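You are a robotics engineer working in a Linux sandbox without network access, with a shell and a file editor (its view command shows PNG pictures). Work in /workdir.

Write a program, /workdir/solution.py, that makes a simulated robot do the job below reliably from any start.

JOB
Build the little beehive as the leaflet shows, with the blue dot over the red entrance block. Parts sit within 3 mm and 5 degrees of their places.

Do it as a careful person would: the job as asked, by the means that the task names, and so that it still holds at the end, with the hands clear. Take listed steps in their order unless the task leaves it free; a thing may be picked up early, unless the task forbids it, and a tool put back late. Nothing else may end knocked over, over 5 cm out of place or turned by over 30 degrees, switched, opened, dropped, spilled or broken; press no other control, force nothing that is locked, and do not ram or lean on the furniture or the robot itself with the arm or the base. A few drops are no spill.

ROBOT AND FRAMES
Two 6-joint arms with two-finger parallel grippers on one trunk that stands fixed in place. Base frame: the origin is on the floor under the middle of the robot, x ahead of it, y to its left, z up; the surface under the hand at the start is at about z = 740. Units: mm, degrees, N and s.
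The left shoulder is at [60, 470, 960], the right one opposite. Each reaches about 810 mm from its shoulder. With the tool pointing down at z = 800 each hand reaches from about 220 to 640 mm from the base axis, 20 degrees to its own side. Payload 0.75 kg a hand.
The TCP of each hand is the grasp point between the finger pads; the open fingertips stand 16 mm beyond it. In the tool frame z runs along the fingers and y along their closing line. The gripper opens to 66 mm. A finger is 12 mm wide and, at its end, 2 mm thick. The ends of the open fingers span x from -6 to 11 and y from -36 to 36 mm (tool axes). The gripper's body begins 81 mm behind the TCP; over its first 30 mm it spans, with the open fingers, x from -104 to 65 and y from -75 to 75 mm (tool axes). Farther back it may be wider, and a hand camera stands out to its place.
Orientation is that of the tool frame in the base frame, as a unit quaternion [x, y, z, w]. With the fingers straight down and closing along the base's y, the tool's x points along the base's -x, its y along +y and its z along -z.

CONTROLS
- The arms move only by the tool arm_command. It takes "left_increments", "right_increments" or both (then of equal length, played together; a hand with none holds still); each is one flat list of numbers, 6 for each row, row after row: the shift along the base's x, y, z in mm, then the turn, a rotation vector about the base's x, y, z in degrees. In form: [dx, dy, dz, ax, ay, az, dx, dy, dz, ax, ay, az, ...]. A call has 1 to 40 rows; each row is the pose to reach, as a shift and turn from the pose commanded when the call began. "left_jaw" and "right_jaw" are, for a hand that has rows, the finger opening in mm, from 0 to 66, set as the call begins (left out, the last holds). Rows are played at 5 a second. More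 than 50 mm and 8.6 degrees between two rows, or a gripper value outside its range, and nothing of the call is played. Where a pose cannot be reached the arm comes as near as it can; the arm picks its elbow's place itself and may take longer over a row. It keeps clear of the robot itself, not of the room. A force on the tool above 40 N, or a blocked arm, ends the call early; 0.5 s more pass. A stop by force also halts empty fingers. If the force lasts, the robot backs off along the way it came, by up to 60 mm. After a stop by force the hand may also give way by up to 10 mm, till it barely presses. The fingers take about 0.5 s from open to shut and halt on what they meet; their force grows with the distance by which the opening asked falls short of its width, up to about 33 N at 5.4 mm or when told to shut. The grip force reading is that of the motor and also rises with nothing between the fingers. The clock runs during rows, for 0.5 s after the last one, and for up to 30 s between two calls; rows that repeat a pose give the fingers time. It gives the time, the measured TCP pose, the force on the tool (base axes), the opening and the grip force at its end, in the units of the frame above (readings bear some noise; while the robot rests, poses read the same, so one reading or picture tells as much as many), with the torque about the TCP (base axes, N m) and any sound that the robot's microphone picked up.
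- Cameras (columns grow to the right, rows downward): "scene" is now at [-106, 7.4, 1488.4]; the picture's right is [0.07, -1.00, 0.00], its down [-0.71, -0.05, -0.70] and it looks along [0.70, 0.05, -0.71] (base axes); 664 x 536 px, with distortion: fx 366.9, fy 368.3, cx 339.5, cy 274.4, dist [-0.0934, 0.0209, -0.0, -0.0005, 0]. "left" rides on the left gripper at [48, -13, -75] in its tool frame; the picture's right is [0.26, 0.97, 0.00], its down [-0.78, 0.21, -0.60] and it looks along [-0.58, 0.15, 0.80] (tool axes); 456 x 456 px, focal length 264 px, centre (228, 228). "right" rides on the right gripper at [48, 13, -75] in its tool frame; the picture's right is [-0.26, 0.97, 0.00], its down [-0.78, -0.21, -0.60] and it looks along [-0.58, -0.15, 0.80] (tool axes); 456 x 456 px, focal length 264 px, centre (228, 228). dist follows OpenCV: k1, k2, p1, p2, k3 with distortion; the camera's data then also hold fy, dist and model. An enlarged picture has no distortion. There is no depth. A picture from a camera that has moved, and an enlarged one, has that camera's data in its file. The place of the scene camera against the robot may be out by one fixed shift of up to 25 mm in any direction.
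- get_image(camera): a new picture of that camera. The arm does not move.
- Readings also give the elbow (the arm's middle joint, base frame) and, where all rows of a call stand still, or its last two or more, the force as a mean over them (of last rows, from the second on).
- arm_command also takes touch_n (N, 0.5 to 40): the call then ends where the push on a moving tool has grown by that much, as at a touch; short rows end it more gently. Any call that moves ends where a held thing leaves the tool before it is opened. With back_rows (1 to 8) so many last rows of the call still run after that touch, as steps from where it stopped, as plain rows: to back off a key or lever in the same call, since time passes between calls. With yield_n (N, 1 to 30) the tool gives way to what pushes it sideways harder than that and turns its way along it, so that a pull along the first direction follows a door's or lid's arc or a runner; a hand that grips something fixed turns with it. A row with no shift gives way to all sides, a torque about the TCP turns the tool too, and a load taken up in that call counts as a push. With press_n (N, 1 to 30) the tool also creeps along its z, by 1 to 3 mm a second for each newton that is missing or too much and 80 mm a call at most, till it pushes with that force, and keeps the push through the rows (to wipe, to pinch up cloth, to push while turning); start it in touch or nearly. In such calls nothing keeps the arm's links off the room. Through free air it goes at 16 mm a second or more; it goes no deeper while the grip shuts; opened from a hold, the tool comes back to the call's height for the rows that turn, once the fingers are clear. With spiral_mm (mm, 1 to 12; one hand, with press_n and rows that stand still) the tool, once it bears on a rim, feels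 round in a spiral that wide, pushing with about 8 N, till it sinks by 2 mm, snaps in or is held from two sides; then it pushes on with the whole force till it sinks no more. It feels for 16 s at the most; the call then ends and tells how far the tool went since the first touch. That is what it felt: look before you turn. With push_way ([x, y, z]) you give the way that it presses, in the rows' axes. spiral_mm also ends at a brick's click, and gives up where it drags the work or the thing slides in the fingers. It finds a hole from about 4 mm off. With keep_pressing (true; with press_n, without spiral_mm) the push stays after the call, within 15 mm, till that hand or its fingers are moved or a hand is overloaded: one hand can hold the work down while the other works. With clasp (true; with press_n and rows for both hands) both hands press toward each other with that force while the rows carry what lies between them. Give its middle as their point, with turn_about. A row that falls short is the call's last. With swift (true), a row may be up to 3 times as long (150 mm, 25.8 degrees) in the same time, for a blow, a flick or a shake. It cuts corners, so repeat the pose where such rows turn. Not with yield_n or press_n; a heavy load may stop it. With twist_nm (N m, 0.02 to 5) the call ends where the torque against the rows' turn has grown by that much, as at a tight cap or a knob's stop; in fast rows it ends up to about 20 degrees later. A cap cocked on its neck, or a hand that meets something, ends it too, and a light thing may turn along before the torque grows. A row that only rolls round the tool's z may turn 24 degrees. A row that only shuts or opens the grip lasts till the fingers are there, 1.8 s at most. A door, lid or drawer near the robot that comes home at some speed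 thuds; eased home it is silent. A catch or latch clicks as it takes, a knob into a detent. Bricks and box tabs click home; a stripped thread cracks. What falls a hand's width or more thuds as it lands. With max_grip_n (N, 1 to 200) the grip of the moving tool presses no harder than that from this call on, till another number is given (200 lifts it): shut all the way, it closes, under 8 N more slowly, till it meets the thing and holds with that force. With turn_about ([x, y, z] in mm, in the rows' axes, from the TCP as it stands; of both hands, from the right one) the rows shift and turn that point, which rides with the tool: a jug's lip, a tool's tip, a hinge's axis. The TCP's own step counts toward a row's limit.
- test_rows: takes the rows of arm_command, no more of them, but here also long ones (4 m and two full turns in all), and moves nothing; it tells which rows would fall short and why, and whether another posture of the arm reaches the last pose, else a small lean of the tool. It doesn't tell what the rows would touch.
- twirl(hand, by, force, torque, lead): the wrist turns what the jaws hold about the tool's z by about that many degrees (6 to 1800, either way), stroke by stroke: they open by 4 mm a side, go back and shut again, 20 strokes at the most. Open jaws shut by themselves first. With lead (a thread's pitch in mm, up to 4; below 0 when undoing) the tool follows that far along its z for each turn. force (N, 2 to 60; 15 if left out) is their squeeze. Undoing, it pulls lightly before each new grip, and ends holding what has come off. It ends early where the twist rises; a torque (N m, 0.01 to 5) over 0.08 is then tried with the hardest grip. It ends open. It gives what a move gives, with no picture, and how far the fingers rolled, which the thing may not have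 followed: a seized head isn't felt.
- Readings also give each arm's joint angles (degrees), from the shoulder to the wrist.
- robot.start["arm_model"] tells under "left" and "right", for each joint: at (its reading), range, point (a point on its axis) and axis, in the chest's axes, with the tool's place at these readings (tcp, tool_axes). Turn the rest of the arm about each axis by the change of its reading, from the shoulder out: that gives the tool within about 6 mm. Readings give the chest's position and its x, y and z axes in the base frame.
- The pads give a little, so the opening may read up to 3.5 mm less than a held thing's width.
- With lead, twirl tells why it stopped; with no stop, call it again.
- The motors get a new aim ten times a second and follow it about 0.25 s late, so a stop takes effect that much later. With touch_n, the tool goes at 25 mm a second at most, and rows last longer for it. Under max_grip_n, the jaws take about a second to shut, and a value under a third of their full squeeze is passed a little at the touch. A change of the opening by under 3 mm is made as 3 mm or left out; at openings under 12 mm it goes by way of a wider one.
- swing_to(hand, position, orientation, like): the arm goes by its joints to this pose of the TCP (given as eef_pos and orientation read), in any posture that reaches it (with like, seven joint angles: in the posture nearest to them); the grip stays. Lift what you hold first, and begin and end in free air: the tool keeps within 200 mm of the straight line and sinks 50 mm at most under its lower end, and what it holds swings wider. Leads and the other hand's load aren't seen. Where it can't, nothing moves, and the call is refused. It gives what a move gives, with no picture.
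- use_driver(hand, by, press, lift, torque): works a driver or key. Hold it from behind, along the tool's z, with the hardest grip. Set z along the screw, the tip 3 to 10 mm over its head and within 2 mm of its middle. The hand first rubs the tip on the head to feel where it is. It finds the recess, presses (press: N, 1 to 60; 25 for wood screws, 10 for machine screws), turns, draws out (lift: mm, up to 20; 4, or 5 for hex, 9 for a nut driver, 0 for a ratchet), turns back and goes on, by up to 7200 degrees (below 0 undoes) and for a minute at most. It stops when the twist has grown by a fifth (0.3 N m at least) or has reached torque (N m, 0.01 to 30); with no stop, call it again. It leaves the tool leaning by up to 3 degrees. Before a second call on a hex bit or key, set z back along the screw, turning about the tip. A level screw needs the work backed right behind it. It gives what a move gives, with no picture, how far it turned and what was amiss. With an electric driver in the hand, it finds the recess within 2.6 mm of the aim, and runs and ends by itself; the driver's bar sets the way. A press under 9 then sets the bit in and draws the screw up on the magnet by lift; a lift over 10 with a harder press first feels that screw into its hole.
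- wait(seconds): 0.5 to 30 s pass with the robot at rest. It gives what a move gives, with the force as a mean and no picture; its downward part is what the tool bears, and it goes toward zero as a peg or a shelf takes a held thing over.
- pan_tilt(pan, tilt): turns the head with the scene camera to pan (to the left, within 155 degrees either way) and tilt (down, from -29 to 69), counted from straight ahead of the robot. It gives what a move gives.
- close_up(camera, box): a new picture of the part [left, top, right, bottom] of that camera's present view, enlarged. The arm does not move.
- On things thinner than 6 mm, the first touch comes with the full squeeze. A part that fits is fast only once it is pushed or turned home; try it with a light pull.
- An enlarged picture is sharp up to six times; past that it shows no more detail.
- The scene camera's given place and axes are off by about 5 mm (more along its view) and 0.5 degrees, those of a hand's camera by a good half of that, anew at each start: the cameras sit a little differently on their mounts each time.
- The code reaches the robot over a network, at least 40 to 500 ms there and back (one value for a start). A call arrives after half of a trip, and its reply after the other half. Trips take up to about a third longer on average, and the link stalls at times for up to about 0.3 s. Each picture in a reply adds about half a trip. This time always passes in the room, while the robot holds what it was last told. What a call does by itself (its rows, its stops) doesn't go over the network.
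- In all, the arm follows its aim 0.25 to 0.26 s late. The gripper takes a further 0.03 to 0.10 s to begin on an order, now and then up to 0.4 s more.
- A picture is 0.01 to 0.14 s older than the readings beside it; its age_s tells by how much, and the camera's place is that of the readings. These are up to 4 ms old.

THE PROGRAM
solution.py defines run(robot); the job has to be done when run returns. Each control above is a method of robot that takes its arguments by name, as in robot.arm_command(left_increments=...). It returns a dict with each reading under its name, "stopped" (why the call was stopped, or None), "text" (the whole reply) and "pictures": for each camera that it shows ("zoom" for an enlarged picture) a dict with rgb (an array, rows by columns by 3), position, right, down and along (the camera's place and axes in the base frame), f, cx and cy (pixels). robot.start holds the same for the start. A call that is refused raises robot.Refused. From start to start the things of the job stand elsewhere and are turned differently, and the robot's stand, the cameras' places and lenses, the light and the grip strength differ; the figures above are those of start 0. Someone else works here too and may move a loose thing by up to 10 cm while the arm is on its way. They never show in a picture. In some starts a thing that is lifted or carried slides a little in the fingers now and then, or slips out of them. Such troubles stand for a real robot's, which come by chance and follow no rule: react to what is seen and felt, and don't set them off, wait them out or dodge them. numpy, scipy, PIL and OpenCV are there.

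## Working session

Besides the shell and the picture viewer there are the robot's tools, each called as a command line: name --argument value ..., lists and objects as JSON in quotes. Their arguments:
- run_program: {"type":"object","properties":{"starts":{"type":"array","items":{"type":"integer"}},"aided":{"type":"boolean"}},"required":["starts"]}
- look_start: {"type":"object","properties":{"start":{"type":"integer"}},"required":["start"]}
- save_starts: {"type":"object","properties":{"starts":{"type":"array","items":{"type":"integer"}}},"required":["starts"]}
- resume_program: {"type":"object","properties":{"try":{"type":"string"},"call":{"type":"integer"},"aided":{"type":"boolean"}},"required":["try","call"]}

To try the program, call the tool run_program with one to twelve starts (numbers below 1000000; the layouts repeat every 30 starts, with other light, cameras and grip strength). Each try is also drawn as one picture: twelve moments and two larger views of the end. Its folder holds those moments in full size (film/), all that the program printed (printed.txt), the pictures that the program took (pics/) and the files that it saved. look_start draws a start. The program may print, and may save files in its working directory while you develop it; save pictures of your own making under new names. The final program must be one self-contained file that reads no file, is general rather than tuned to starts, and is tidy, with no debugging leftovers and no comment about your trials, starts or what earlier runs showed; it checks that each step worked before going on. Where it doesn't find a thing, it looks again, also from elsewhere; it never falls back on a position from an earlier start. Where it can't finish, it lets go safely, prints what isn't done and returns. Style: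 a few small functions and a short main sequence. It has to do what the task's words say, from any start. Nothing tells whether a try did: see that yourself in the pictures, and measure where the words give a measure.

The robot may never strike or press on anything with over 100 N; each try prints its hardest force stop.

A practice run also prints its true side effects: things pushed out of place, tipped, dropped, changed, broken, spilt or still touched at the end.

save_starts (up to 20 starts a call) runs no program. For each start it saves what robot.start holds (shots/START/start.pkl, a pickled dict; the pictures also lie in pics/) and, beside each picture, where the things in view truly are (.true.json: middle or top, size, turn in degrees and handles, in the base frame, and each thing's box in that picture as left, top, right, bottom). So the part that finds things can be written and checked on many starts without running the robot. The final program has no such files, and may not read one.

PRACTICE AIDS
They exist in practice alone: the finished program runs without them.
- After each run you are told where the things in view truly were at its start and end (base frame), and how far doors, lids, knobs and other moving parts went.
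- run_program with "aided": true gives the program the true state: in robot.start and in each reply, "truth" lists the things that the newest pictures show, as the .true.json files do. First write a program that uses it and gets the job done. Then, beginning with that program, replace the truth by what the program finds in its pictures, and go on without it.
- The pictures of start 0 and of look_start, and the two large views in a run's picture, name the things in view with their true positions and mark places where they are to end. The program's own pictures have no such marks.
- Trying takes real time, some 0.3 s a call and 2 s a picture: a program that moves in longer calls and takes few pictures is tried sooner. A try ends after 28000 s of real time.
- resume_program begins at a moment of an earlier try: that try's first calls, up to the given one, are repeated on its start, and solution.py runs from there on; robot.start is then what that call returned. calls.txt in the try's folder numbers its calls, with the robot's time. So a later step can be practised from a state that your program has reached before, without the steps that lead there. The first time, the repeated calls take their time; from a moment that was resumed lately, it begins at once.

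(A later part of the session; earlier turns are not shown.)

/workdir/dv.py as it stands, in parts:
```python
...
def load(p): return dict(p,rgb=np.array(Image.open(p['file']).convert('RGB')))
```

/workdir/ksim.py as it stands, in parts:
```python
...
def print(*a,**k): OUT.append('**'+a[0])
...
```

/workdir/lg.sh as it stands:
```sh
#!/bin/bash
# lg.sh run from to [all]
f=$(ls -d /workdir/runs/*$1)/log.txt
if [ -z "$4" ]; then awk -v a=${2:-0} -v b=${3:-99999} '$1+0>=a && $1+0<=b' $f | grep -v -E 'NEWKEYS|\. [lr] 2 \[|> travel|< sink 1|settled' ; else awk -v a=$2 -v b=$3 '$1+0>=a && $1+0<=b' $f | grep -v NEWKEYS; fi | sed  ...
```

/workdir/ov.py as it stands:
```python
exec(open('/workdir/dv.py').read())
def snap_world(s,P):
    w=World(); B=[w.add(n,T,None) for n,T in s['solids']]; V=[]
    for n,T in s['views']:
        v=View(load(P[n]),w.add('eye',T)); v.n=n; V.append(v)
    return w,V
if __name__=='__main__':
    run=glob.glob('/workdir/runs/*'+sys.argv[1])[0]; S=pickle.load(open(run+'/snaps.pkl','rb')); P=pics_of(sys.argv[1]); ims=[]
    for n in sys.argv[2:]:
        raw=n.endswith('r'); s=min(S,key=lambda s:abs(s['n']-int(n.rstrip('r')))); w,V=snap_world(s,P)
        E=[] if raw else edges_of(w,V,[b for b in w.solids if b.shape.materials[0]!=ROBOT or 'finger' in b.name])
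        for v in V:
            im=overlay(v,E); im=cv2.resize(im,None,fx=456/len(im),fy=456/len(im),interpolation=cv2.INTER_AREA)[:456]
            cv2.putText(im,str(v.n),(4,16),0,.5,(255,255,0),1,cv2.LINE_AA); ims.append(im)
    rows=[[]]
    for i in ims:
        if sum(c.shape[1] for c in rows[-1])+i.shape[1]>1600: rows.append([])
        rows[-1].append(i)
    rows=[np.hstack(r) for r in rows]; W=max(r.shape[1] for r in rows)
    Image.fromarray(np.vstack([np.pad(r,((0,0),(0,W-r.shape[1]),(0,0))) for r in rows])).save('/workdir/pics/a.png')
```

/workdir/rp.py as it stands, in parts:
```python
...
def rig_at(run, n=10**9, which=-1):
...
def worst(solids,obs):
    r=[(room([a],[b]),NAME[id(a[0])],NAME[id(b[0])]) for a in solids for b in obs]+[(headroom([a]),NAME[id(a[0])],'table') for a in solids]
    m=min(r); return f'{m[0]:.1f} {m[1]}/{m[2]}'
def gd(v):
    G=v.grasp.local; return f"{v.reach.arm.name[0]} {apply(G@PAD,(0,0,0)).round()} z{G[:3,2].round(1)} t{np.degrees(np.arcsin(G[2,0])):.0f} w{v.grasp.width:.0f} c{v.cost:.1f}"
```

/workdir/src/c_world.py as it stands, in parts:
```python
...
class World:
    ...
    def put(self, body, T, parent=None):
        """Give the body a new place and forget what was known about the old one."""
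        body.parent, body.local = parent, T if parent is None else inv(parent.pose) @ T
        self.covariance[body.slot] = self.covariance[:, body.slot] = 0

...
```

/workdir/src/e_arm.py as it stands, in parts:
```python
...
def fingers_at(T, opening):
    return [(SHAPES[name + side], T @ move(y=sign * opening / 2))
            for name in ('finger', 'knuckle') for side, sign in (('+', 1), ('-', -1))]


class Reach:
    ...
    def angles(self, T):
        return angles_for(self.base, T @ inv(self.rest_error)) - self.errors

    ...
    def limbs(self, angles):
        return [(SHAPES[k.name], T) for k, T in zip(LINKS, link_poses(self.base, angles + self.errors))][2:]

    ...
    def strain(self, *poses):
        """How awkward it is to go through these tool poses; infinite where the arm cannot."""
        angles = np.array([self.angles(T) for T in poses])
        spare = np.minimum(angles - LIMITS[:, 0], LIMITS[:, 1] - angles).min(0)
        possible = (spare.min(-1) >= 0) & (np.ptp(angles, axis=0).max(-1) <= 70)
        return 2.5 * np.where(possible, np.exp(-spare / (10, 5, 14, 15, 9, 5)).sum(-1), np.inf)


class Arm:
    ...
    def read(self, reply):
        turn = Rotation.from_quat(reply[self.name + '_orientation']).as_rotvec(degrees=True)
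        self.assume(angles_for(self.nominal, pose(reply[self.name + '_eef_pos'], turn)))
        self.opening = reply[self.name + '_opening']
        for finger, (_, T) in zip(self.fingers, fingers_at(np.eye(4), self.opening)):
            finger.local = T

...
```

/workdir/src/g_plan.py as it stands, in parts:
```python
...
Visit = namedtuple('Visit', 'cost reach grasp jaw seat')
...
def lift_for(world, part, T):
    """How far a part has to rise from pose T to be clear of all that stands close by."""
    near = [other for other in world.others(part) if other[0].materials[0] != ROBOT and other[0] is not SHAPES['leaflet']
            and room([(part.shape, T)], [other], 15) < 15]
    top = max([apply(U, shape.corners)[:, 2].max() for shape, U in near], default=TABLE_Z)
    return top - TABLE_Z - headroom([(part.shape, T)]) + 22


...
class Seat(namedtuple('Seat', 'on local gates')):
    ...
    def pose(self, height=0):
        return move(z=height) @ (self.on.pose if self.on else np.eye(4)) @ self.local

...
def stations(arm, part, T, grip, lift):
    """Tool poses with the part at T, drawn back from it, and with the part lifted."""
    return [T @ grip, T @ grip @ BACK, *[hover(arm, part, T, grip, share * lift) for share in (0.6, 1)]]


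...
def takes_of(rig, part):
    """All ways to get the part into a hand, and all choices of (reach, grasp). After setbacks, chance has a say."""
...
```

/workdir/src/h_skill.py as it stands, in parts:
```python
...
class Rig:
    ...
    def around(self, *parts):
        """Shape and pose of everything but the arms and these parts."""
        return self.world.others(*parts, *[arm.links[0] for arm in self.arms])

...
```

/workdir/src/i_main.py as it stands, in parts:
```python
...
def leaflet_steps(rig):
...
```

```bash
cd /workdir && ./lg.sh 021_start201 360 392 all | cut -c1-260; python ov.py 021_start201 380 387; cat rp.py
```

```text
 360 921 . l 40 [-45.6 418.7 126. -64.9 6.9 154.4] at [328.0, 506.0, 1074.1] F [6.1, 0.3, 1.7] op 13.7 0.1 
 361 923 . l 9 [-40.6 14.6 17.2 -7.5 0.3 20.5] at [286.5, 520.1, 1093.1] F [6.0, 0.1, 5.1] op 13.7 0.0 
 361 923 > close_on right frame G(20,[0. -47. 83.],tilt 50,side 0) 38.00
 362 933 . r 40 [-79.9 -46.8 -133.3 -10.9 -75.4 134.3] at [410.3, -119.2, 880.5] F [9.3, 11.1, -2.1] op 65.8 0.1 
 363 941 . r 39 [-21. 12.5 -22.4 -68.2 -7. 121.4] at [391.6, -105.7, 870.9] F [0.1, 2.8, 2.7] op 65.8 0.0 
 364 943 . r 3 [2.4 1.2 7. 0.8 -0.3 -0.2] {'right_jaw': 38.0} at [391.7, -105.7, 870.9] F [1.4, 3.1, -0.1] op 37.9 0.0 
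 366 943 = track rack 0.66 [0.62, 0.73] [474.5 -153.2 739.8] [0. -0. -100.5] d [-0.1 -0.1 -0. -0. 0. -0.] TRUE d=[7.5 10.2 0.2] yaw -100.0 tilt 0 z [740.0, 770.0]
 366 943 = track frame 0.75 [0.72, 0.8] [478.5 -133.4 751.9] [0. 0.1 -100.5] d [-0.3 -0. 0. -0. 0.2 0.] TRUE d=[7.5 10.5 0.1] yaw -100.0 tilt 0 z [752.0, 854.0]
 367 947 . r 7 [24. -4.9 -21.2 -0.6 -0.4 -0.2] at [410.5, -111.5, 852.6] F [-4.9, -7.3, 3.0] op 37.9 0.2 
 367 947 settled [-1.53, 0.98, -1.65, -0.33, -0.18, 0.4] q [62.4 32.3 98.9 -64.3 53.4 -61.6]
 369 947 = track rack 0.67 [0.64, 0.71] [474.5 -153.2 739.8] [-0. -0. -100.5] d [-0. -0. 0. -0. 0. -0.] TRUE d=[7.5 10.1 0.2] yaw -100.0 tilt 0 z [740.0, 770.0]
 369 947 = track frame 0.72 [0.69, 0.78] [478.4 -133.6 751.9] [-0. -0. -100.4] d [0.2 -0.1 0. -0. -0.1 0.] TRUE d=[7.6 10.6 0.1] yaw -100.0 tilt 0 z [752.0, 854.0]
 370 951 . r 6 [18.7 -2.5 -13.9 -0.3 -0.2 0.4] at [430.0, -113.5, 839.7] F [-5.6, -8.4, 3.5] op 37.9 0.1 
 371 953 . r 2 [-4.2 -1.7 0.5 0.2 0.5 -0.1] at [429.4, -113.7, 838.3] F [2.8, 5.2, -0.6] op 37.9 0.0 
 371 953 settled [-0.3, -0.1, 0.2, -0.0, -0.1, 0.23] q [60.1 35. 97.4 -66.3 51.2 -61.3]
 372 954 . r 3 [1.5 1.8 2.2 0.1 -0.3 0.2] {'right_jaw': 0.0} at [429.4, -113.8, 838.3] F [-1.0, -0.7, -0.1] op 18.9 29.8 
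 373 957 . r 9 [2.2 -0.7 47.5 0.8 -0.3 -0.3] at [430.0, -114.8, 876.0] F [0.8, 1.8, -6.7] op 18.9 30.1 
 373 957 settled [-1.16, 0.64, 1.93, -0.08, -0.29, -0.26] q [59.9 30.4 96.7 -62.2 53.3 -67.9]
 373 957 > hand_over frame V(left 0.2 G(8,[0. 0. 97.],tilt 20,side 0))
 374 961 . r 40 [-24.6 -17.3 122.5 76.5 14.5 -101.3] at [434.1, -108.4, 941.1] F [0.5, -0.7, -1.0] op 0.0 23.5 stopped in row 5 (right hand): the held thing left the tool; the commanded pose is now the measured one
 374 961 ! hand_over Trouble('the right arm: stopped in row 5 (right hand): the held thing left the tool; the commanded pose is now the measured one')
 374 961 SETBACK Setback: the right arm: stopped in row 5 (right hand): the held thing left the tool; the commanded pose is now the measured one.
 374 961 > recover
 375 962 . wait 
 376 963 . wait 
 376 963 > travel right
 377 972 . r 40 [-129.5 -409.6 136. 69.4 -4.7 -142.1] at [308.7, -516.4, 1084.3] F [5.7, 0.4, 3.8] op 0.0 23.8 
 378 974 . r 5 [-20.7 -3.5 7.2 3.9 -0.6 -8.9] at [288.0, -519.6, 1092.9] F [6.6, -0.9, 3.8] op 0.0 22.9 
 378 974 > review
 379 974 > find frame
 379 974 > find_fallen frame
 380 974 = best_fit frame 0.74 [0.74] [404.5 -85.6 759.3] [58.4 -80.9 -99.1] d [-27.7 -86.4 -8. 49.1 -71.6 42.7] TRUE d=[6.2 10.8 1.4] yaw -98.0 tilt 85 z [743.0, 786.0]
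 380 974 = locate_fallen frame 0.74 [0.74] [404.5 -85.6 759.3] [58.4 -80.9 -99.1] d [-27.7 -86.4 -8. 49.1 -71.6 42.7] TRUE d=[6.2 10.8 1.4] yaw -98.0 tilt 85 z [743.0, 786.0]
 380 974 > make_sure_of frame
 380 974 > viewpoint left
 380 974 > travel left
 381 995 . l 25 [107.9 -485. -106.2 -23.1 22.3 76.1] at [392.5, 39.3, 977.8] F [-7.6, 7.9, -1.6] op 13.7 0.1 
 382 996 . l 3 [0.8 3.3 2.3 0. -0.2 0.] {'left_jaw': 66.0} at [392.4, 39.3, 977.8] F [1.0, -2.1, -0.4] op 65.5 0.1 
 382 996 > viewpoint right
 382 996 > travel right
 383 1002 . r 19 [149.5 297.3 -168.9 46.9 34.7 -23.1] at [431.0, -225.7, 919.9] F [-9.9, -3.1, 2.1] op 0.0 23.3 
 384 1003 . r 3 [-1. -2.3 2.3 -0. -0.3 0.1] {'right_jaw': 66.0} at [431.1, -225.7, 920.0] F [-0.2, 0.0, -0.5] op 66.0 0.1 
 387 1003 = best_fit frame 0.76 [0.83, 0.69, 0.69] [403.5 -85.7 760.3] [57.6 -81. -98.3] d [1. -0.5 0.8 -0.1 0. 0.2] TRUE d=[7.2 10.7 0.4] yaw -98.0 tilt 85 z [743.0, 786.0]
 387 1003 = locate_fallen frame 0.76 [0.83, 0.69, 0.69] [403.5 -85.7 760.3] [57.6 -81. -98.3] d [1. -0.5 0.8 -0.1 0. 0.2] TRUE d=[7.2 10.7 0.4] yaw -98.0 tilt 85 z [743.0, 786.0]
 387 1003 < make_sure_of 1.00 cpu 32.7
 387 1003 < find_fallen 1.00 cpu 45.7
 387 1003 < find cpu 45.7
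 387 1003 < review cpu 45.9
 387 1003 > choose_plan frame
 387 1003 > clearing_plan frame
 387 1003 > choose_plan frame
 387 1003 > choose_plan frame
 387 1003 ! clearing_plan Trouble('no hand can bring the frame to its place')
 387 1003 SETBACK Setback: no hand can bring the frame to its place.
 387 1003 > recover
 388 1036 . wait 
 389 1037 . wait 
 389 1037 > travel left
 390 1043 . l 25 [-109.4 480.6 104.2 23. -22.5 -75.6] at [288.5, 519.8, 1093.8] F [6.3, -0.6, 3.6] op 65.5 0.1 
 390 1043 > travel right
 391 1048 . r 19 [-148.7 -294.6 165.9 -46.5 -34.6 23.1] at [287.0, -517.7, 1093.4] F [7.1, -0.1, 3.7] op 66.0 0.0 
 391 1048 > review
 392 1048 > choose_plan frame
 392 1048 > clearing_plan frame
 392 1048 > choose_plan frame
 392 1048 > choose_plan frame
 392 1048 ! clearing_plan Trouble('no hand can bring the frame to its place')
 392 1048 SETBACK Setback: no hand can bring the frame to its place.
 392 1048 > recover
exec(open('/workdir/dv.py').read())
import zlib
class FakeRobot:
    def __init__(s, rec): s.rec=rec; s.start=rec[0][2]; s.k=0; s.Refused=KeyError
    def __getattr__(s,name):
        def call(**kw):
            s.k+=1; r=s.rec[s.k][2]
            if r.get('pictures'): r=dict(r,pictures={k:dict(p,rgb=np.zeros((536,664,3),np.uint8)) for k,p in r['pictures'].items()})
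            return r
        return call
def rig_at(run, n=10**9, which=-1):
    d=glob.glob('/workdir/runs/*'+run)[0]; rec=pickle.load(open(d+'/rec.pkl','rb')); evs=pickle.load(open(d+'/events.pkl','rb'))
    rec=[r for r in rec if isinstance(r[2],dict)]
    ev=[e for e in evs if e['n']<=n]; ev=[e for e in ev if e['n']==ev[-1]['n']][which]
    rig=Rig(FakeRobot(rec)); w=rig.world
    last=[r for _,_,r in rec[:ev['n']+1] if 'left_eef_pos' in r][-1]
    for a in rig.arms: a.read(last)
    B=list({id(x):x for x in w.unsure+w.solids}.values())
    for b,(name,local,parent,slot) in zip(B,ev['bodies']):
        assert b.name==name; b.local=local; b.parent=None if parent is None else B[parent]
    C=np.frombuffer(zlib.decompress(ev['cov'])).reshape(len(w.covariance),-1); w.covariance=C+np.triu(C,1).T
    for a in rig.arms:
        a.load=next((b for b in (*rig.things.values(),*rig.frames) if b.parent is a.hand),None); a.held_width=a.opening
    s=int(run.split('start')[1])%30
    w.table=pickle.load(open('/workdir/tables.pkl','rb'))[s]; rig.ground=safe_ground(w.table,[Body(n,T,None) for n,T in truth(s)])
    rig.ev,rig.B,rig.rec=ev,B,rec
    return rig
NAME={id(v):k for k,v in SHAPES.items()}
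def worst(solids,obs):
    r=[(room([a],[b]),NAME[id(a[0])],NAME[id(b[0])]) for a in solids for b in obs]+[(headroom([a]),NAME[id(a[0])],'table') for a in solids]
    m=min(r); return f'{m[0]:.1f} {m[1]}/{m[2]}'
def gd(v):
    G=v.grasp.local; return f"{v.reach.arm.name[0]} {apply(G@PAD,(0,0,0)).round()} z{G[:3,2].round(1)} t{np.degrees(np.arcsin(G[2,0])):.0f} w{v.grasp.width:.0f} c{v.cost:.1f}"
```

View /workdir/pics/a.png

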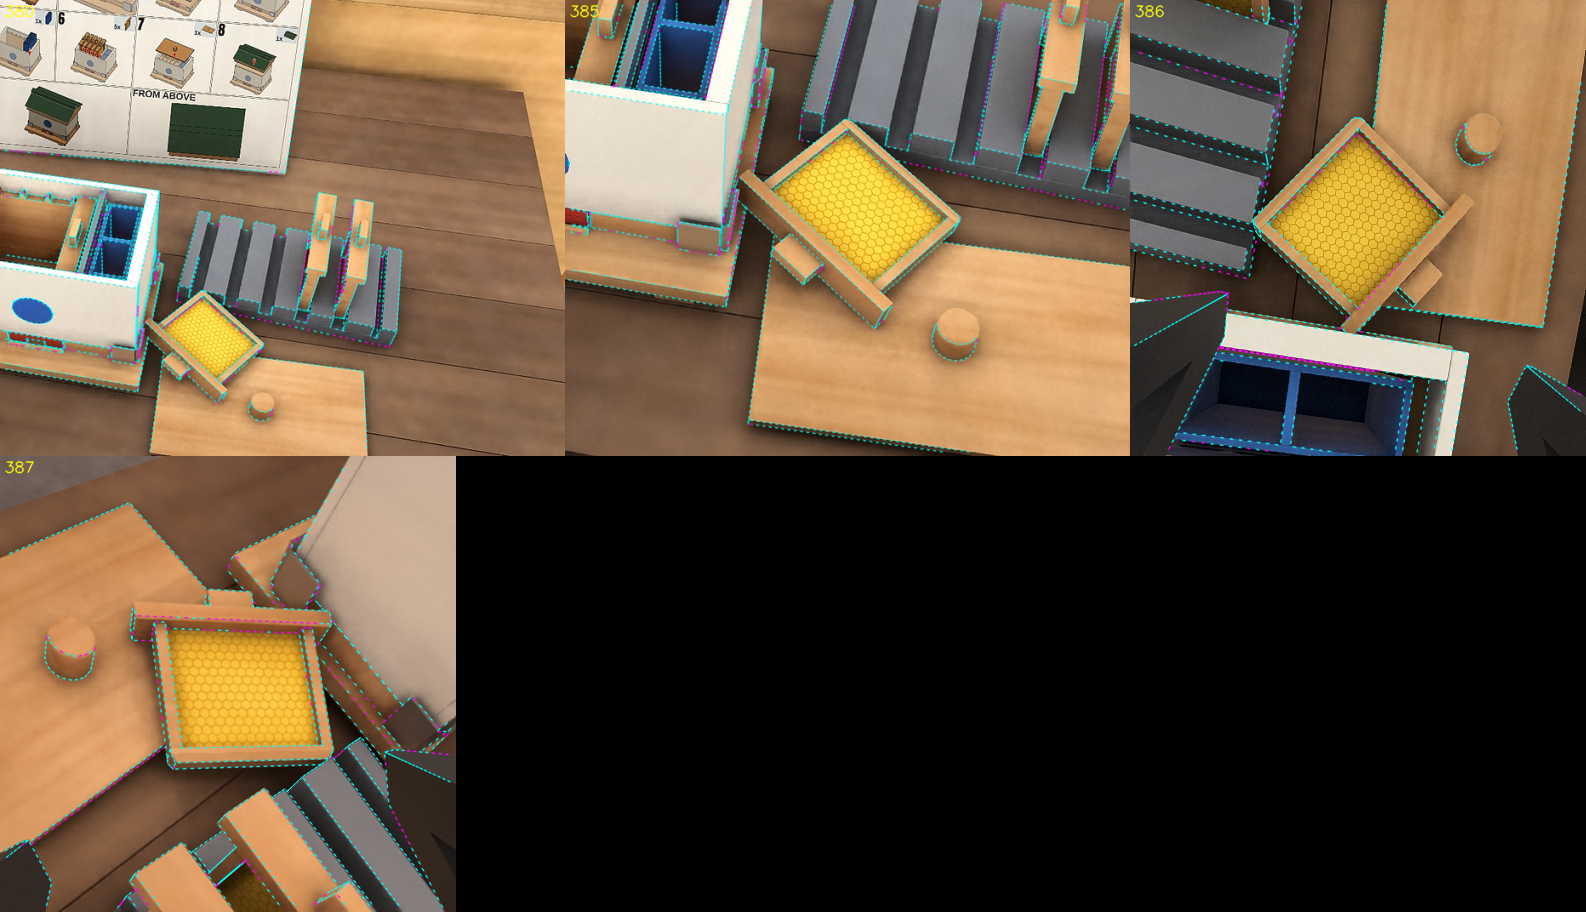

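```bash
cd /workdir && cat dv.py | head -40; cat why.py; cat > t1.py <<'E'
exec(open('rp.py').read())
import time
rig=rig_at('021_start201',387)
print([ (e['n'],e['fn']) for e in pickle.load(open('runs/021_start201/events.pkl','rb'))][-5:])
snaps=pickle.load(open('runs/021_start201/snaps.pkl','rb'))[-1]
for b,(n,T) in zip(rig.world.solids,snaps['solids']):
    if b.name=='frame' and abs(T[2,2])<0.5: part=b; rig.world.put(b,T)
print(part.pose)
steps=leaflet_steps(rig)
takes,choices=takes_of(rig,part)
print(len(takes),len(choices))
for v in takes: print(gd(v))
obst=rig.around(part); lift=lift_for(rig.world,part,part.pose); print('lift',lift)
for reach,g in choices:
    U=part.pose@g.local
    if U[2,2]<-0.5:
        poses=stations(reach.arm,part,part.pose,g.local,lift)
        print(gd(Visit(0,reach,g,0,0)), 'dir',U[:3,2].round(1),'strain',round(float(reach.strain(*poses)),1), reach.angles(U).round(), worst(fingers_at(U,g.width+2),obst), worst([s for V in poses for s in reach.limbs(reach.angles(V))],obst))
E
python t1.py
```

```text
import pickle,json,time,sys,os,glob
os.environ['OMP_NUM_THREADS']='1'; os.environ['OPENBLAS_NUM_THREADS']='1'
from PIL import Image
for f in sorted(glob.glob('/workdir/src/?_*.py')): exec(compile(open(f).read(),f,'exec'))
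np.set_printoptions(precision=2,suppress=True,linewidth=170)
def campose(p):
    T=np.eye(4); T[:3,:3]=Rotation.from_matrix(np.array([p['right'],p['down'],p['along']]).T).as_matrix(); T[:3,3]=p['position']; return T
def truth(s):
    th={}
    for c in ['scene','left','right']:
        for t in json.load(open(f'/workdir/shots/{s%30}/pics/000_{c}.true.json'))['things']: th[(t['name'],tuple(t['centre']))]=t
    out=[]
    for t in th.values():
        n=t['name'].split()[-1]; sh=SHAPES[n]; T=move(*t['centre'])@rz(t['yaw'])@move(*-sh.middle); T[2,3]=t['foot_top_z'][0]
        if n=='screen': T=T@move(-4.3,0,0)@ry(4)
        out.append((n,T))
    return out
def overlay(view,edges,k=1):
    im=cv2.resize(view.rgb,None,fx=k,fy=k,interpolation=cv2.INTER_CUBIC).copy()
    for e in edges:
        if e.view is not view: continue
        off,clear=e.measure(3); sup=clear*np.exp(-.5*(off/np.hypot(.9,.45*e.scale))**2)
        for p,a,s in zip((e.pixels()+.5)*k-.5,e.across,sup):
            t=np.array([-a[1],a[0]])*1.5*k
            cv2.line(im,tuple(((p-t)*16).astype(int).tolist()),tuple(((p+t)*16).astype(int).tolist()),(0,255,255) if s>.4 else (255,0,255),1,cv2.LINE_AA,4)
    return im
def sheet(ims,n,out='/workdir/pics/a.png'):
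    w=max(i.shape[1] for i in ims);h=max(i.shape[0] for i in ims)
    im=np.zeros((h*((len(ims)+n-1)//n),w*n,3),np.uint8)
    for k,i in enumerate(ims): im[h*(k//n):h*(k//n)+i.shape[0],w*(k%n):w*(k%n)+i.shape[1]]=i
    Image.fromarray(im).save(out)
def undist(p):
    K=np.array([[p['f'],0,p['cx']-.5],[0,p['fy'],p['cy']-.5],[0,0,1]]); N=K.copy(); N[1,1]=p['f']
    return dict(p,rgb=cv2.undistort(p['rgb'],K,np.array(p['dist']),None,N))
def pics_of(run):
    run=glob.glob('/workdir/runs/*'+run)[0]; rec=pickle.load(open(run+'/rec.pkl','rb')); fs=sorted((f for f in glob.glob(run+'/pics/*.png') if '/000_' not in f),key=lambda f:int(os.path.basename(f).split('_')[0])); out={}; n=0
    for name,kw,r in rec[1:]:
        if not isinstance(r,dict): continue
        n+=1
        if r.get('pictures') and fs: out[n]=dict(list(r['pictures'].values())[0],file=fs.pop(0),camera=kw['camera'],n=n,truth=r.get('truth'))
import sys; A=sys.argv[1:]; __name__='x'; exec(open('/workdir/tplan.py').read())
NAME={id(v):k for k,v in SHAPES.items()}
def worst(solids,obs):
    r=[(room([a],[b]),NAME[id(a[0])],NAME[id(b[0])]) for a in solids for b in obs]+[(headroom([a]),NAME[id(a[0])],'table') for a in solids]
    m=min(r); return f'{m[0]:.1f} {m[1]}/{m[2]}'
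rig=fake_rig(int(A[0]))
for k,(parts,seat) in enumerate(leaflet_steps(rig)):
    part=parts.pop(0)
    if k==int(A[1]):
        obs=rig.around(part)
        for nm,T in (('take',part.pose),('leave',seat.pose())):
            if nm not in A[2:]: continue
            for arm in rig.arms:
                r=Reach(arm)
                for g in grasps(part):
                    P=stations(arm,part,T,g.local,lift_for(rig.world,part,T)); c=r.strain(*P)
                    if r.strain(P[0])<np.inf:
                        print(nm,arm.name[0],g.width,apply(g.local@PAD,(0,0,0)).round(),f'tilt {np.degrees(np.arcsin(g.local[2,0])):.0f} strain {c:.1f}',[round(float(r.strain(p)),1) for p in P],r.angles(P[0]).round(),'|',
                          worst([s for U in P for s in r.limbs(r.angles(U))+fingers_at(U,g.width+6)[2:]],obs),'|',worst([s for U in P for s in fingers_at(U,g.width+6)[:2]],obs))
        break
    rig.world.put(part,seat.pose(),seat.on)
[(369, 'track'), (380, 'locate_fallen'), (380, 'best_fit'), (387, 'locate_fallen'), (387, 'best_fit')]
[[ -0.02   0.65  -0.76 403.54]
 [ -0.15   0.75   0.65 -85.69]
 [  0.99   0.13   0.08 760.35]
 [  0.     0.     0.     1.  ]]
0 744
lift 163.5663406654885
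l [ 2.  0. 95.] z[-1.  -0.  -0.3] t-72 w26 c0.0 dir [ 0.3 -0.1 -1. ] strain 0.4 [-66.  47.  72.  18.  52. 148.] 0.6 knuckle-/box -10.1 palm/box
l [ 1.  0. 96.] z[-0.6 -0.  -0.8] t-36 w26 c0.0 dir [ 0.6 -0.4 -0.6] strain 1.0 [-71.  41. 103. 109.  26.  57.] 4.4 knuckle-/box -18.8 palm/trunk
l [ 1. -0. 96.] z[-0.6  0.  -0.8] t36 w26 c0.0 dir [ 0.6 -0.4 -0.6] strain 1.0 [ -71.   41.  102.  107.   26. -120.] 2.9 knuckle+/box 5.9 palm/trunk
l [ 2. -0. 95.] z[-1.   0.  -0.3] t72 w26 c0.0 dir [ 0.3 -0.1 -1. ] strain 0.4 [-66.  48.  70.  18.  53. -31.] 0.6 knuckle+/box -10.1 palm/box
l [ 1. -0. 96.] z[-0.6  0.  -0.8] t36 w26 c0.0 dir [ 0.6 -0.4 -0.6] strain 1.0 [ -71.   41.  102.  107.   26. -120.] 2.9 knuckle+/box 5.9 palm/trunk
l [ 2. -0. 95.] z[-1.   0.  -0.3] t72 w26 c0.0 dir [ 0.3 -0.1 -1. ] strain 0.4 [-66.  48.  70.  18.  53. -31.] 0.6 knuckle+/box -10.1 palm/box
l [ 2. -0. 95.] z[-1.   0.  -0.3] t-72 w26 c0.0 dir [ 0.3 -0.1 -1. ] strain 0.4 [-66.  47.  72.  18.  52. 148.] 0.6 knuckle-/box -10.1 palm/box
l [ 1. -0. 96.] z[-0.6  0.  -0.8] t-36 w26 c0.0 dir [ 0.6 -0.4 -0.6] strain 1.0 [-71.  41. 103. 109.  26.  57.] 4.4 knuckle-/box -18.8 palm/trunk
l [  9. -27.  83.] z[-1.  0. -0.] t0 w8 c0.0 dir [ 0.   0.2 -1. ] strain inf [-66.  77.  12.   8.  99.  66.] 15.8 finger+/board 12.5 palm/box
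l [  9. -27.  83.] z[-1.  0.  0.] t-0 w8 c0.0 dir [ 0.   0.2 -1. ] strain inf [ -65.   77.   12.    8.   99. -113.] 15.8 finger-/board -6.1 palm/box
l [ 9. 27. 83.] z[-1. -0. -0.] t-0 w8 c0.0 dir [ 0.   0.2 -1. ] strain inf [-61.  63.  37.   9.  86.  70.] 0.4 knuckle-/box -5.6 palm/box
l [ 9. 27. 83.] z[-1.  0.  0.] t0 w8 c0.0 dir [ 0.   0.2 -1. ] strain 3.8 [ -60.   62.   39.    9.   85. -110.] -5.9 knuckle+/box -6.9 palm/box
r [ 2.  0. 95.] z[-1.  -0.  -0.3] t-72 w26 c0.0 dir [ 0.3 -0.1 -1. ] strain 0.3 [ 64.  46.  74. -16.  57. -64.] 0.6 knuckle-/box -10.1 palm/box
r [ 1.  0. 96.] z[-0.6 -0.  -0.8] t-36 w26 c0.0 dir [ 0.6 -0.4 -0.6] strain 2.9 [ 75.  64.  51. -45.  87. -47.] 4.4 knuckle-/box -18.8 palm/trunk
r [ 1. -0. 96.] z[-0.6  0.  -0.8] t36 w26 c0.0 dir [ 0.6 -0.4 -0.6] strain 2.3 [ 75.  63.  53. -45.  87. 133.] 2.9 knuckle+/box 5.9 palm/trunk
r [ 2. -0. 95.] z[-1.   0.  -0.3] t72 w26 c0.0 dir [ 0.3 -0.1 -1. ] strain 0.3 [ 64.  46.  74. -16.  57. 116.] 0.6 knuckle+/box -10.1 palm/box
r [ 1. -0. 96.] z[-0.6  0.  -0.8] t36 w26 c0.0 dir [ 0.6 -0.4 -0.6] strain 2.3 [ 75.  63.  53. -45.  87. 133.] 2.9 knuckle+/box 5.9 palm/trunk
r [ 2. -0. 95.] z[-1.   0.  -0.3] t72 w26 c0.0 dir [ 0.3 -0.1 -1. ] strain 0.3 [ 64.  46.  74. -16.  57. 116.] 0.6 knuckle+/box -10.1 palm/box
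r [ 2. -0. 95.] z[-1.   0.  -0.3] t-72 w26 c0.0 dir [ 0.3 -0.1 -1. ] strain 0.3 [ 64.  46.  74. -16.  57. -64.] 0.6 knuckle-/box -10.1 palm/box
r [ 1. -0. 96.] z[-0.6  0.  -0.8] t-36 w26 c0.0 dir [ 0.6 -0.4 -0.6] strain 2.9 [ 75.  64.  51. -45.  87. -47.] 4.4 knuckle-/box -18.8 palm/trunk
r [  9. -27.  83.] z[-1.  0. -0.] t0 w8 c0.0 dir [ 0.   0.2 -1. ] strain inf [  56.   38.   89.    7.   45. -176.] 15.8 finger+/board 16.3 palm/box
r [  9. -27.  83.] z[-1.  0.  0.] t-0 w8 c0.0 dir [ 0.   0.2 -1. ] strain 0.2 [56. 39. 87.  7. 46.  4.] 15.8 finger-/board -5.8 palm/box
r [ 9. 27. 83.] z[-1. -0. -0.] t-0 w8 c0.0 dir [ 0.   0.2 -1. ] strain inf [  55.   46.   71.    6.   55. -176.] 0.4 knuckle-/box -5.6 palm/box
r [ 9. 27. 83.] z[-1.  0.  0.] t0 w8 c0.0 dir [ 0.   0.2 -1. ] strain 0.5 [55. 47. 68.  6. 56.  4.] -5.9 knuckle+/box -6.9 palm/box
```

```bash
cd /workdir && for d in runs/01[1-9]* runs/02*; do [ -f $d/log.txt ] && grep -A40 'SETBACK.*\(held thing left\|load is gone\)' $d/log.txt | grep -E '> find \w+$|locate_fallen' | sed -E 's/ +/ /g; s/\[ /[/g' | sed -E 's/d \[[^]]*\]//' | cut -c1-190 | sed "s|^|$(basename $d) |"; done; ls runs | cut -c1-3 | sort | uniq -c | tr '\n' ' '; grep -l "held thing" runs/019*/printed.txt
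```

```text
015_start80  86 247 > find box
015_start80  87 247 = locate_fallen box 0.78 [0.78] [476.7 481.4 761.7] [-19.2 0. -83.9]  TRUE d=[-17.4 -19.3 -0.7] yaw -84.0 tilt 19 z [740.0, 887.0]
015_start80  93 285 = locate_fallen box 0.78 [0.79, 0.78, 0.74] [476.5 481.5 761.7] [-19.2 0.1 -83.9]  TRUE d=[-17.3 -19.3 -0.8] yaw -84.0 tilt 19 z [740.0, 887.0]
015_start81  100 270 > find box
015_start81  101 270 = locate_fallen box 0.84 [0.81] [517.8 371.8 739.5] [0.1 0.2 -103.8]  TRUE d=[-7.5 -11.7 0.5] yaw -103.0 tilt 0 z [740.0, 850.0]
015_start81  107 304 = locate_fallen box 0.80 [0.8, 0.83, 0.73] [517.1 371.4 740.1] [0. 0.1 -103.8]  TRUE d=[-6.9 -11.4 -0.1] yaw -103.0 tilt 0 z [740.0, 850.0]
015_start83  301 747 > find frame
015_start83  302 747 = locate_fallen frame 0.69 [0.66] [491.2 -112.4 747.9] [-0.4 0.1 87.3]  TRUE d=[8.2 6.3 4.1] yaw -93.0 tilt 0 z [752.0, 854.0]
015_start83  308 776 = locate_fallen frame 0.69 [0.69, 0.77, 0.54] [488.3 -111.2 751.7] [-0. -0. -92.6]  TRUE d=[10.7 5.2 0.3] yaw -93.0 tilt 0 z [752.0, 854.0]
015_start84  559 1326 > find roof
015_start84  560 1326 = locate_fallen roof 0.75 [0.75] [382.7 378.8 738.1] [0.2 0.2 -96.9]  TRUE d=[-15.5 -2.7 1.9] yaw -97.0 tilt 0 z [740.0, 816.0]
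015_start84  568 1367 = locate_fallen roof 0.14 [0.05, 0.26, 0.03] [528.3 522.5 945.2] [-152.4 -85.6 127.1]  TRUE d=[-127. -162.6 -164.6] yaw -97.0 tilt 0 z [740.0, 816.0]
015_start84  575 1419 = locate_fallen roof 0.76 [0.74, 0.77, 0.7] [380. 376.8 740. ] [-0.3 0. 83.2]  TRUE d=[-12.7 -0.8 -0. ] yaw -97.0 tilt 0 z [740.0, 816.0]
016_start107  272 629 > find frame
016_start107  273 629 = locate_fallen frame 0.76 [0.77] [478. -179.2 751.1] [-0. 0.1 -72.7]  TRUE d=[3. -14.7 0.9] yaw -73.0 tilt 0 z [752.0, 854.0]
016_start107  280 656 = locate_fallen frame 0.76 [0.78, 0.68, 0.77] [477.7 -179.2 751.8] [0. -0.2 -72.6]  TRUE d=[3.4 -14.9 0.2] yaw -73.0 tilt 0 z [752.0, 854.0]
016_start115  507 1275 > find board
016_start115  508 1275 = locate_fallen board 0.67 [0.67] [365.9 -200.5 740.6] [0.1 -0.1 -100.7]  TRUE d=[-9.9 1.5 -0.6] yaw -101.0 tilt 0 z [740.0, 768.0]
016_start115  515 1303 = locate_fallen board 0.85 [0.89, 0.89, 0.72] [366.4 -200.7 739.9] [0. -0.1 -100.8]  TRUE d=[-10.4 1.7 0.1] yaw -101.0 tilt 0 z [740.0, 768.0]
017_start132  447 1068 > find board
017_start132  448 1068 = locate_fallen board 0.69 [0.69] [312.5 -167.9 742.4] [-0.2 0.4 -87.7]  TRUE d=[-0.6 4. -2.4] yaw -88.0 tilt 0 z [740.0, 768.0]
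017_start132  455 1099 = locate_fallen board 0.82 [0.81, 0.83, 0.79] [314.3 -168.3 739.8] [-0. 0.1 92.3]  TRUE d=[-2.3 4.3 0.2] yaw -88.0 tilt 0 z [740.0, 768.0]
021_start200  403 1006 > find frame
021_start200  404 1006 = locate_fallen frame 0.75 [0.74] [455. 225. 783.6] [18.1 21.6 -89.4]  TRUE d=[-4.3 -5. 8.3] yaw -91.0 tilt 0 z [786.0, 888.0]
021_start200  411 1036 = locate_fallen frame 0.68 [0.68, 0.63, 0.7] [434.1 211.2 786.1] [-0.1 0.1 88.9]  TRUE d=[1. -9.2 -0.1] yaw -91.0 tilt 0 z [786.0, 888.0]
021_start201  379 974 > find frame
021_start201  380 974 = locate_fallen frame 0.74 [0.74] [404.5 -85.6 759.3] [58.4 -80.9 -99.1]  TRUE d=[6.2 10.8 1.4] yaw -98.0 tilt 85 z [743.0, 786.0]
021_start201  387 1003 = locate_fallen frame 0.76 [0.83, 0.69, 0.69] [403.5 -85.7 760.3] [57.6 -81. -98.3]  TRUE d=[7.2 10.7 0.4] yaw -98.0 tilt 85 z [743.0, 786.0]
021_start203  192 465 > find feeder
021_start203  193 465 = locate_fallen feeder 0.51 [0.51] [291.9 -286.1 857.8] [-158.6 65.2 -161.4]  TRUE d=[45.8 -48.5 -77.5] yaw 96.0 tilt 90 z [740.0, 776.0]
021_start203  200 496 = locate_fallen feeder 0.84 [0.85, 0.82, 0.78] [393. -271.9 758.5] [-162.8 -89.8 -101.6]  TRUE d=[-8.5 -10.3 -0.2] yaw 96.0 tilt 90 z [740.0, 776.0]
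      1 002       1 004       1 005       3 006       3 007       3 008       3 009       2 010       2 011       6 012      12 013       6 014      12 015      12 016      12 017       1 018      12 019       6 020      12 021 runs/019_start159/printed.txt
```

```bash
cd /workdir && for d in runs/01[1-9]* runs/02*; do [ -f $d/log.txt ] && grep -E '^ *[0-9]+ +[0-9]+ +\. [lr] |> close_on' $d/log.txt | grep -B5 'held thing left' | awk '{print}' | sed -E 's/ +/ /g; s/\[ /[/g; s/F \[[^]]*\]//; s/the commanded.*//; s/\[[-0-9. ]*\] at/at/' | tail -4 | cut -c1-120 | sed "s|^|$(basename $d) |"; done; cat runs/019_start159/printed.txt
```

```text
012_start14  236 506 . r 8 at [380.2, -98.0, 853.8]  op 37.9 0.0 
012_start14  239 509 . r 6 at [396.0, -98.3, 839.2]  op 37.9 0.1 
012_start14  240 511 . r 3 [-3. 0.4 3.1 -0. -0.1 0.5] {'right_jaw': 0.0} at [396.3, -98.3, 839.3]  op 18.7 32.8 
012_start14  241 513 . r 10 at [396.1, -97.4, 874.3]  op 0.0 25.7 stopped in row 8 (right hand): the held thing left the tool; 
012_start15  585 1331 . l 3 [4.5 3.1 3.2 0.4 -0.8 0.4] {'left_jaw': 0.0} at [288.6, 474.9, 814.6]  op 17.4 33.3 
012_start15  586 1333 . l 6 at [289.0, 475.9, 836.7]  op 17.4 33.1 
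012_start15  587 1335 . r 7 at [357.9, -52.3, 1055.5]  op 65.7 0.0 
012_start15  588 1339 . l 40 at [295.9, 477.9, 971.2]  op 0.0 25.2 stopped in row 10 (left hand): the held thing left the tool; 
013_start36  546 1396 . r 2 at [497.5, -202.2, 838.7]  op 38.0 0.1 
013_start36  547 1398 . r 2 at [499.0, -200.5, 840.1]  op 38.0 0.0 
013_start36  548 1399 . r 3 [-4.6 0.3 -3.6 -0.4 0.5 0.5] {'right_jaw': 0.0} at [499.2, -200.5, 840.1]  op 19.1 21.9 
013_start36  549 1402 . r 10 at [499.3, -200.3, 874.6]  op 0.0 17.4 stopped in row 7 (right hand): the held thing left the tool; 
013_start46  269 749 . r 10 at [477.0, -210.0, 898.4]  op 6.7 33.4 
013_start46  270 752 . l 7 at [464.8, 136.8, 967.3]  op 65.5 0.0 
013_start46  271 762 . r 40 at [481.4, -116.8, 1041.8]  op 6.7 32.6 
013_start46  272 768 . r 40 at [452.3, -43.0, 1088.1]  op 0.0 25.9 stopped in row 26 (right hand): the held thing left the tool; 
015_start80  75 218 . l 6 at [481.9, 530.3, 859.6]  op 6.8 27.6 
015_start80  76 220 . l 3 at [486.3, 531.9, 864.8]  op 6.8 26.7 
015_start80  77 222 . r 7 at [460.6, -88.3, 1011.0]  op 65.9 0.0 
015_start80  78 225 . l 21 at [473.6, 374.9, 930.2]  op 0.0 21.1 stopped in row 10 (left hand): the held thing left the tool; 
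015_start81  93 257 . l 3 [1.2 -0.5 -2.5 -0.1 0.1 -0.1] {'left_jaw': 0.0} at [464.1, 378.1, 842.1]  op 6.7 28.5 
015_start81  94 258 . l 3 at [461.5, 378.9, 845.1]  op 6.7 28.5 
015_start81  95 261 . l 12 at [461.5, 379.3, 889.4]  op 6.7 28.9 
015_start81  96 263 . l 12 at [462.1, 379.4, 920.1]  op 0.0 21.8 stopped in row 7 (left hand): the held thing left the tool; 
015_start83  290 720 . r 2 at [466.2, -113.2, 836.8]  op 38.0 0.1 
015_start83  291 721 . r 2 at [465.7, -115.2, 836.3]  op 38.0 0.0 
015_start83  292 723 . r 3 [-0.8 2.7 -4.6 -0.2 0.1 0.4] {'right_jaw': 0.0} at [465.6, -115.4, 836.1]  op 19.0 24.8 
015_start83  293 725 . r 10 at [462.9, -114.7, 870.8]  op 0.0 19.8 stopped in row 9 (right hand): the held thing left the tool; 
015_start84  550 1308 . l 2 at [371.2, 368.3, 815.6]  op 35.7 0.0 
015_start84  551 1309 . l 2 at [370.7, 369.4, 814.2]  op 35.7 0.1 
015_start84  552 1311 . l 3 [-1.7 -1. 1.8 -0.2 -0.3 -0.1] {'left_jaw': 0.0} at [370.9, 369.3, 814.5]  op 17.5 31.2 
015_start84  553 1313 . l 6 at [370.4, 369.7, 837.7]  op 0.0 24.3 stopped in row 6 (left hand): the held thing left the tool; 
016_start107  256 589 . r 7 at [446.6, -207.4, 859.0]  op 37.8 0.0 
016_start107  259 592 . r 6 at [458.1, -204.5, 839.0]  op 37.8 0.1 
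016_start107  260 594 . r 3 [-2.9 1.3 2.2 -0.1 -0.1 0.5] {'right_jaw': 0.0} at [459.0, -204.0, 839.8]  op 18.8 32.6 
016_start107  261 596 . r 10 at [457.7, -204.9, 877.9]  op 0.0 25.9 stopped in row 10 (right hand): the held thing left the tool; 
016_start115  500 1250 . r 6 at [384.2, -170.0, 788.1]  op 22.7 32.5 
016_start115  501 1260 . l 40 at [337.0, 510.9, 1081.4]  op 25.8 0.0 
016_start115  502 1263 . l 9 at [286.6, 520.7, 1094.8]  op 25.8 0.1 
016_start115  503 1266 . r 23 at [381.2, -180.5, 922.5]  op 0.0 24.3 stopped in row 9 (right hand): the held thing left the tool; 
017_start132  440 1044 . r 6 at [319.8, -174.6, 791.2]  op 22.5 33.0 
017_start132  441 1056 . l 40 at [314.7, 507.6, 1079.9]  op 25.8 0.0 
017_start132  442 1059 . l 7 at [286.3, 519.6, 1092.9]  op 25.8 0.0 
017_start132  443 1061 . r 40 at [326.3, -166.4, 860.3]  op 0.0 24.0 stopped in row 5 (right hand): the held thing left the tool; 
021_start200  388 968 . l 29 at [417.3, 201.3, 921.8]  op 7.0 25.9 
021_start200  392 974 . l 2 at [417.0, 199.5, 921.7]  op 6.7 26.0 
021_start200  393 976 . l 5 at [416.7, 199.0, 913.3]  op 6.7 26.1 
021_start200  394 978 . l 6 at [417.2, 200.2, 902.5]  op 0.0 20.2 stopped in row 5 (left hand): the held thing left the tool; 
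021_start201  371 953 . r 2 at [429.4, -113.7, 838.3]  op 37.9 0.0 
021_start201  372 954 . r 3 [1.5 1.8 2.2 0.1 -0.3 0.2] {'right_jaw': 0.0} at [429.4, -113.8, 838.3]  op 18.9 29.8 
021_start201  373 957 . r 9 at [430.0, -114.8, 876.0]  op 18.9 30.1 
021_start201  374 961 . r 40 at [434.1, -108.4, 941.1]  op 0.0 23.5 stopped in row 5 (right hand): the held thing left the tool; 
021_start203  180 434 . r 6 at [333.9, -318.9, 851.8]  op 22.0 0.1 
021_start203  181 436 . r 3 [1.6 3.5 4. 0.6 -0.7 0.4] {'right_jaw': 0.0} at [332.9, -319.5, 851.6]  op 3.1 33.0 
021_start203  182 437 . r 6 at [330.6, -320.7, 870.8]  op 3.1 32.9 
021_start203  183 442 . r 27 at [334.6, -210.2, 899.7]  op 0.0 25.8 stopped in row 9 (right hand): the held thing left the tool; 
Setback: the left arm: stopped in row 6 (left hand): the held thing left the tool; the commanded pose is now the measured one.
The hive is built.
```

```bash
cd /workdir && cat ksim.py; cat kshove.py | head -30; cat ed.py; python -c "import mujoco" ; python -c "import pybullet"; nproc
```

```text
# kinematic dry run: ksim.py "layouts" seed [shove]
exec(open('dv.py').read())
class NoRobot:
    Refused=KeyError
    def __init__(s,st): s.start=st
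    def wait(s,**k): return None
def fake_rig(s):
    st=pickle.load(open(f'shots/{s}/start.pkl','rb')); rig=Rig.__new__(Rig); rig.setbacks=0; rig.troubles=(Trouble,); w=rig.world=World(); rb=NoRobot(st)
    Arm.read=_read; rig.arms=[Arm(rb,w,n,None) for n in ('left','right')]; Arm.read=lambda s,r:None
    w.add('trunk',parent=rig.arms[0].base)
    rig.scene=Camera(rb,'scene',w.add('eye',campose(st['pictures']['scene'])))
    TR=truth(s); names=[n for n,T in TR]
    if 'block' not in names: TR.append(('block',move(205,180,740)@rz(80)))
    if 'leaflet' not in names: TR.append(('leaflet',move(790,dict(TR)['floor'][1,3]-40,740)@rz(-90)))
    B=[w.add(n,T,None,np.zeros(6)) for n,T in TR]; rig.things={b.name:b for b in B if b.name!='frame'}
    rig.frames=sorted([b for b in B if b.name=='frame'],key=lambda b:-b.pose[1,3])
    w.table=pickle.load(open('tables.pkl','rb'))[s]; rig.ground=safe_ground(w.table,B)
    for f in rig.frames+[rig.things['screen']]: w.put(f,f.pose,rig.things['rack'])
    for a in rig.arms:
        a.base.local=a.base.local@move(*RNG.normal(0,(3,3,1.5))); a.assume(a.rest)
        for k,b in zip(LINKS,a.links): b.local=b.local@pose(turn=np.multiply(k.axis,RNG.normal(0,k.error)))
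    return rig
_read=Arm.read; OUT=[]; STAT={}
def _play(s,path,free=True,**k):
    P=np.array(path); over=np.maximum(LIMITS[:,0]-P,P-LIMITS[:,1]).max(0)
    if over.max()>1: OUT.append(f'LIMIT{over.argmax()}:{over.max():.0f}')
    if s.load: r=Reach(s); STAT['z']=max(STAT['z'],*[r.pose(q)[2,3] for q in path[::3]]); STAT['rows']+=len(path)
    s.assume(path[-1])
def _grip(s,jaw):
    s.opening=jaw or s.expect-1
    for finger,(_,T) in zip(s.fingers,fingers_at(np.eye(4),s.opening)): finger.local=T
Arm.play,Arm.grip=_play,_grip
_close=close_on
def close_on(rig,arm,part,grasp,jaw): arm.expect=grasp.width; _close(rig,arm,part,grasp,jaw)
watch_part=look_at_seat=review=lambda *a:None
def gdesc(v):
    G=v.grasp.local; return f"{v.reach.arm.name[0]}{v.grasp.width:.0f}"+'M'*int(v.grasp.cost>=7)
_carry=carry
def carry(rig,o,p):
    OUT.append(f"{o.name[:2]}{p.cost:.0f}{gdesc(p.take)}"+''.join('>'+gdesc(v) for m,v in p.passes)+('' if p.leave.seat.on and p.leave.seat.on.name!='rack' else '_')); _carry(rig,o,p)
_print=print
def print(*a,**k): OUT.append('**'+a[0])
def shove(rig,name):
    b=rig.things[name]
    for _ in range(50):
        d=RNG.uniform(30,100)*unit(RNG.normal(0,1,2)); T=move(*d)@b.pose
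        if room([(b.shape,T)],rig.around(b),5)>=5 and within(rig.world.table,apply(T,.6*b.shape.corners)).all(): b.local=T; OUT.append(f'<{name}{d.astype(int)}>'); return
def sim(s,seed,n):
    global RNG; RNG=np.random.default_rng([s,seed]); OUT.clear(); STAT.update(z=0,rows=0); t=time.time(); rig=fake_rig(s); steps=leaflet_steps(rig)
    for name in RNG.permutation(['floor','box','block','feeder','board','roof'])[:n]: shove(rig,name)
    build(rig,steps)
    _print(s,'ok' if all(x.is_done() for x in steps) else 'FAIL',round(time.time()-t),'z',round(STAT['z']),STAT['rows'],' '.join(OUT)[:420],flush=True); return rig
if __name__=='__main__':
    for s in eval(sys.argv[1]): sim(s,int(sys.argv[2]),int(sys.argv[3]))
# kshove.py layouts seeds shoved step : can a plan be found after a shove?
src=open('ksim.py').read(); exec(src[:src.index("if __name__")])
for s in eval(sys.argv[1]):
    out=[]
    for seed in range(int(sys.argv[2])):
        RNG=np.random.default_rng([s,seed]); OUT.clear(); rig=fake_rig(s); steps=leaflet_steps(rig); k=int(sys.argv[4]); early=sys.argv[3]=='floor'
        if early: shove(rig,sys.argv[3])
        for i,st in enumerate(steps[:k]):
            p=st.parts[(i-4)%5 if len(st.parts)>1 else 0]; rig.world.put(p,st.seats[0].pose(),st.seats[0].on); st.is_done()
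        if not early: shove(rig,sys.argv[3])
        try: o,p=handiest(rig,[p for p in steps[k].parts if all(p is not x.fitted for x in steps)],steps[k].seats); out.append(f'{o.name[:2]}{p.cost:.0f}')
        except Trouble: out.append(f'FAIL{seed}{OUT}')
    _print(s,*out,flush=True)
def sub(f,a,b):
    f='/workdir/'+f; s=open(f).read(); assert s.count(a)==1,(f,a,s.count(a)); open(f,'w').write(s.replace(a,b))
def span(f,a,b,new):
    f='/workdir/'+f; s=open(f).read(); i=s.index(a); j=s.index(b,i) if b else len(s); open(f,'w').write(s[:i]+new+s[j:])
2Traceback (most recent call last):
  File "<string>", line 1, in <module>
    import pybullet
ModuleNotFoundError: No module named 'pybullet'
```

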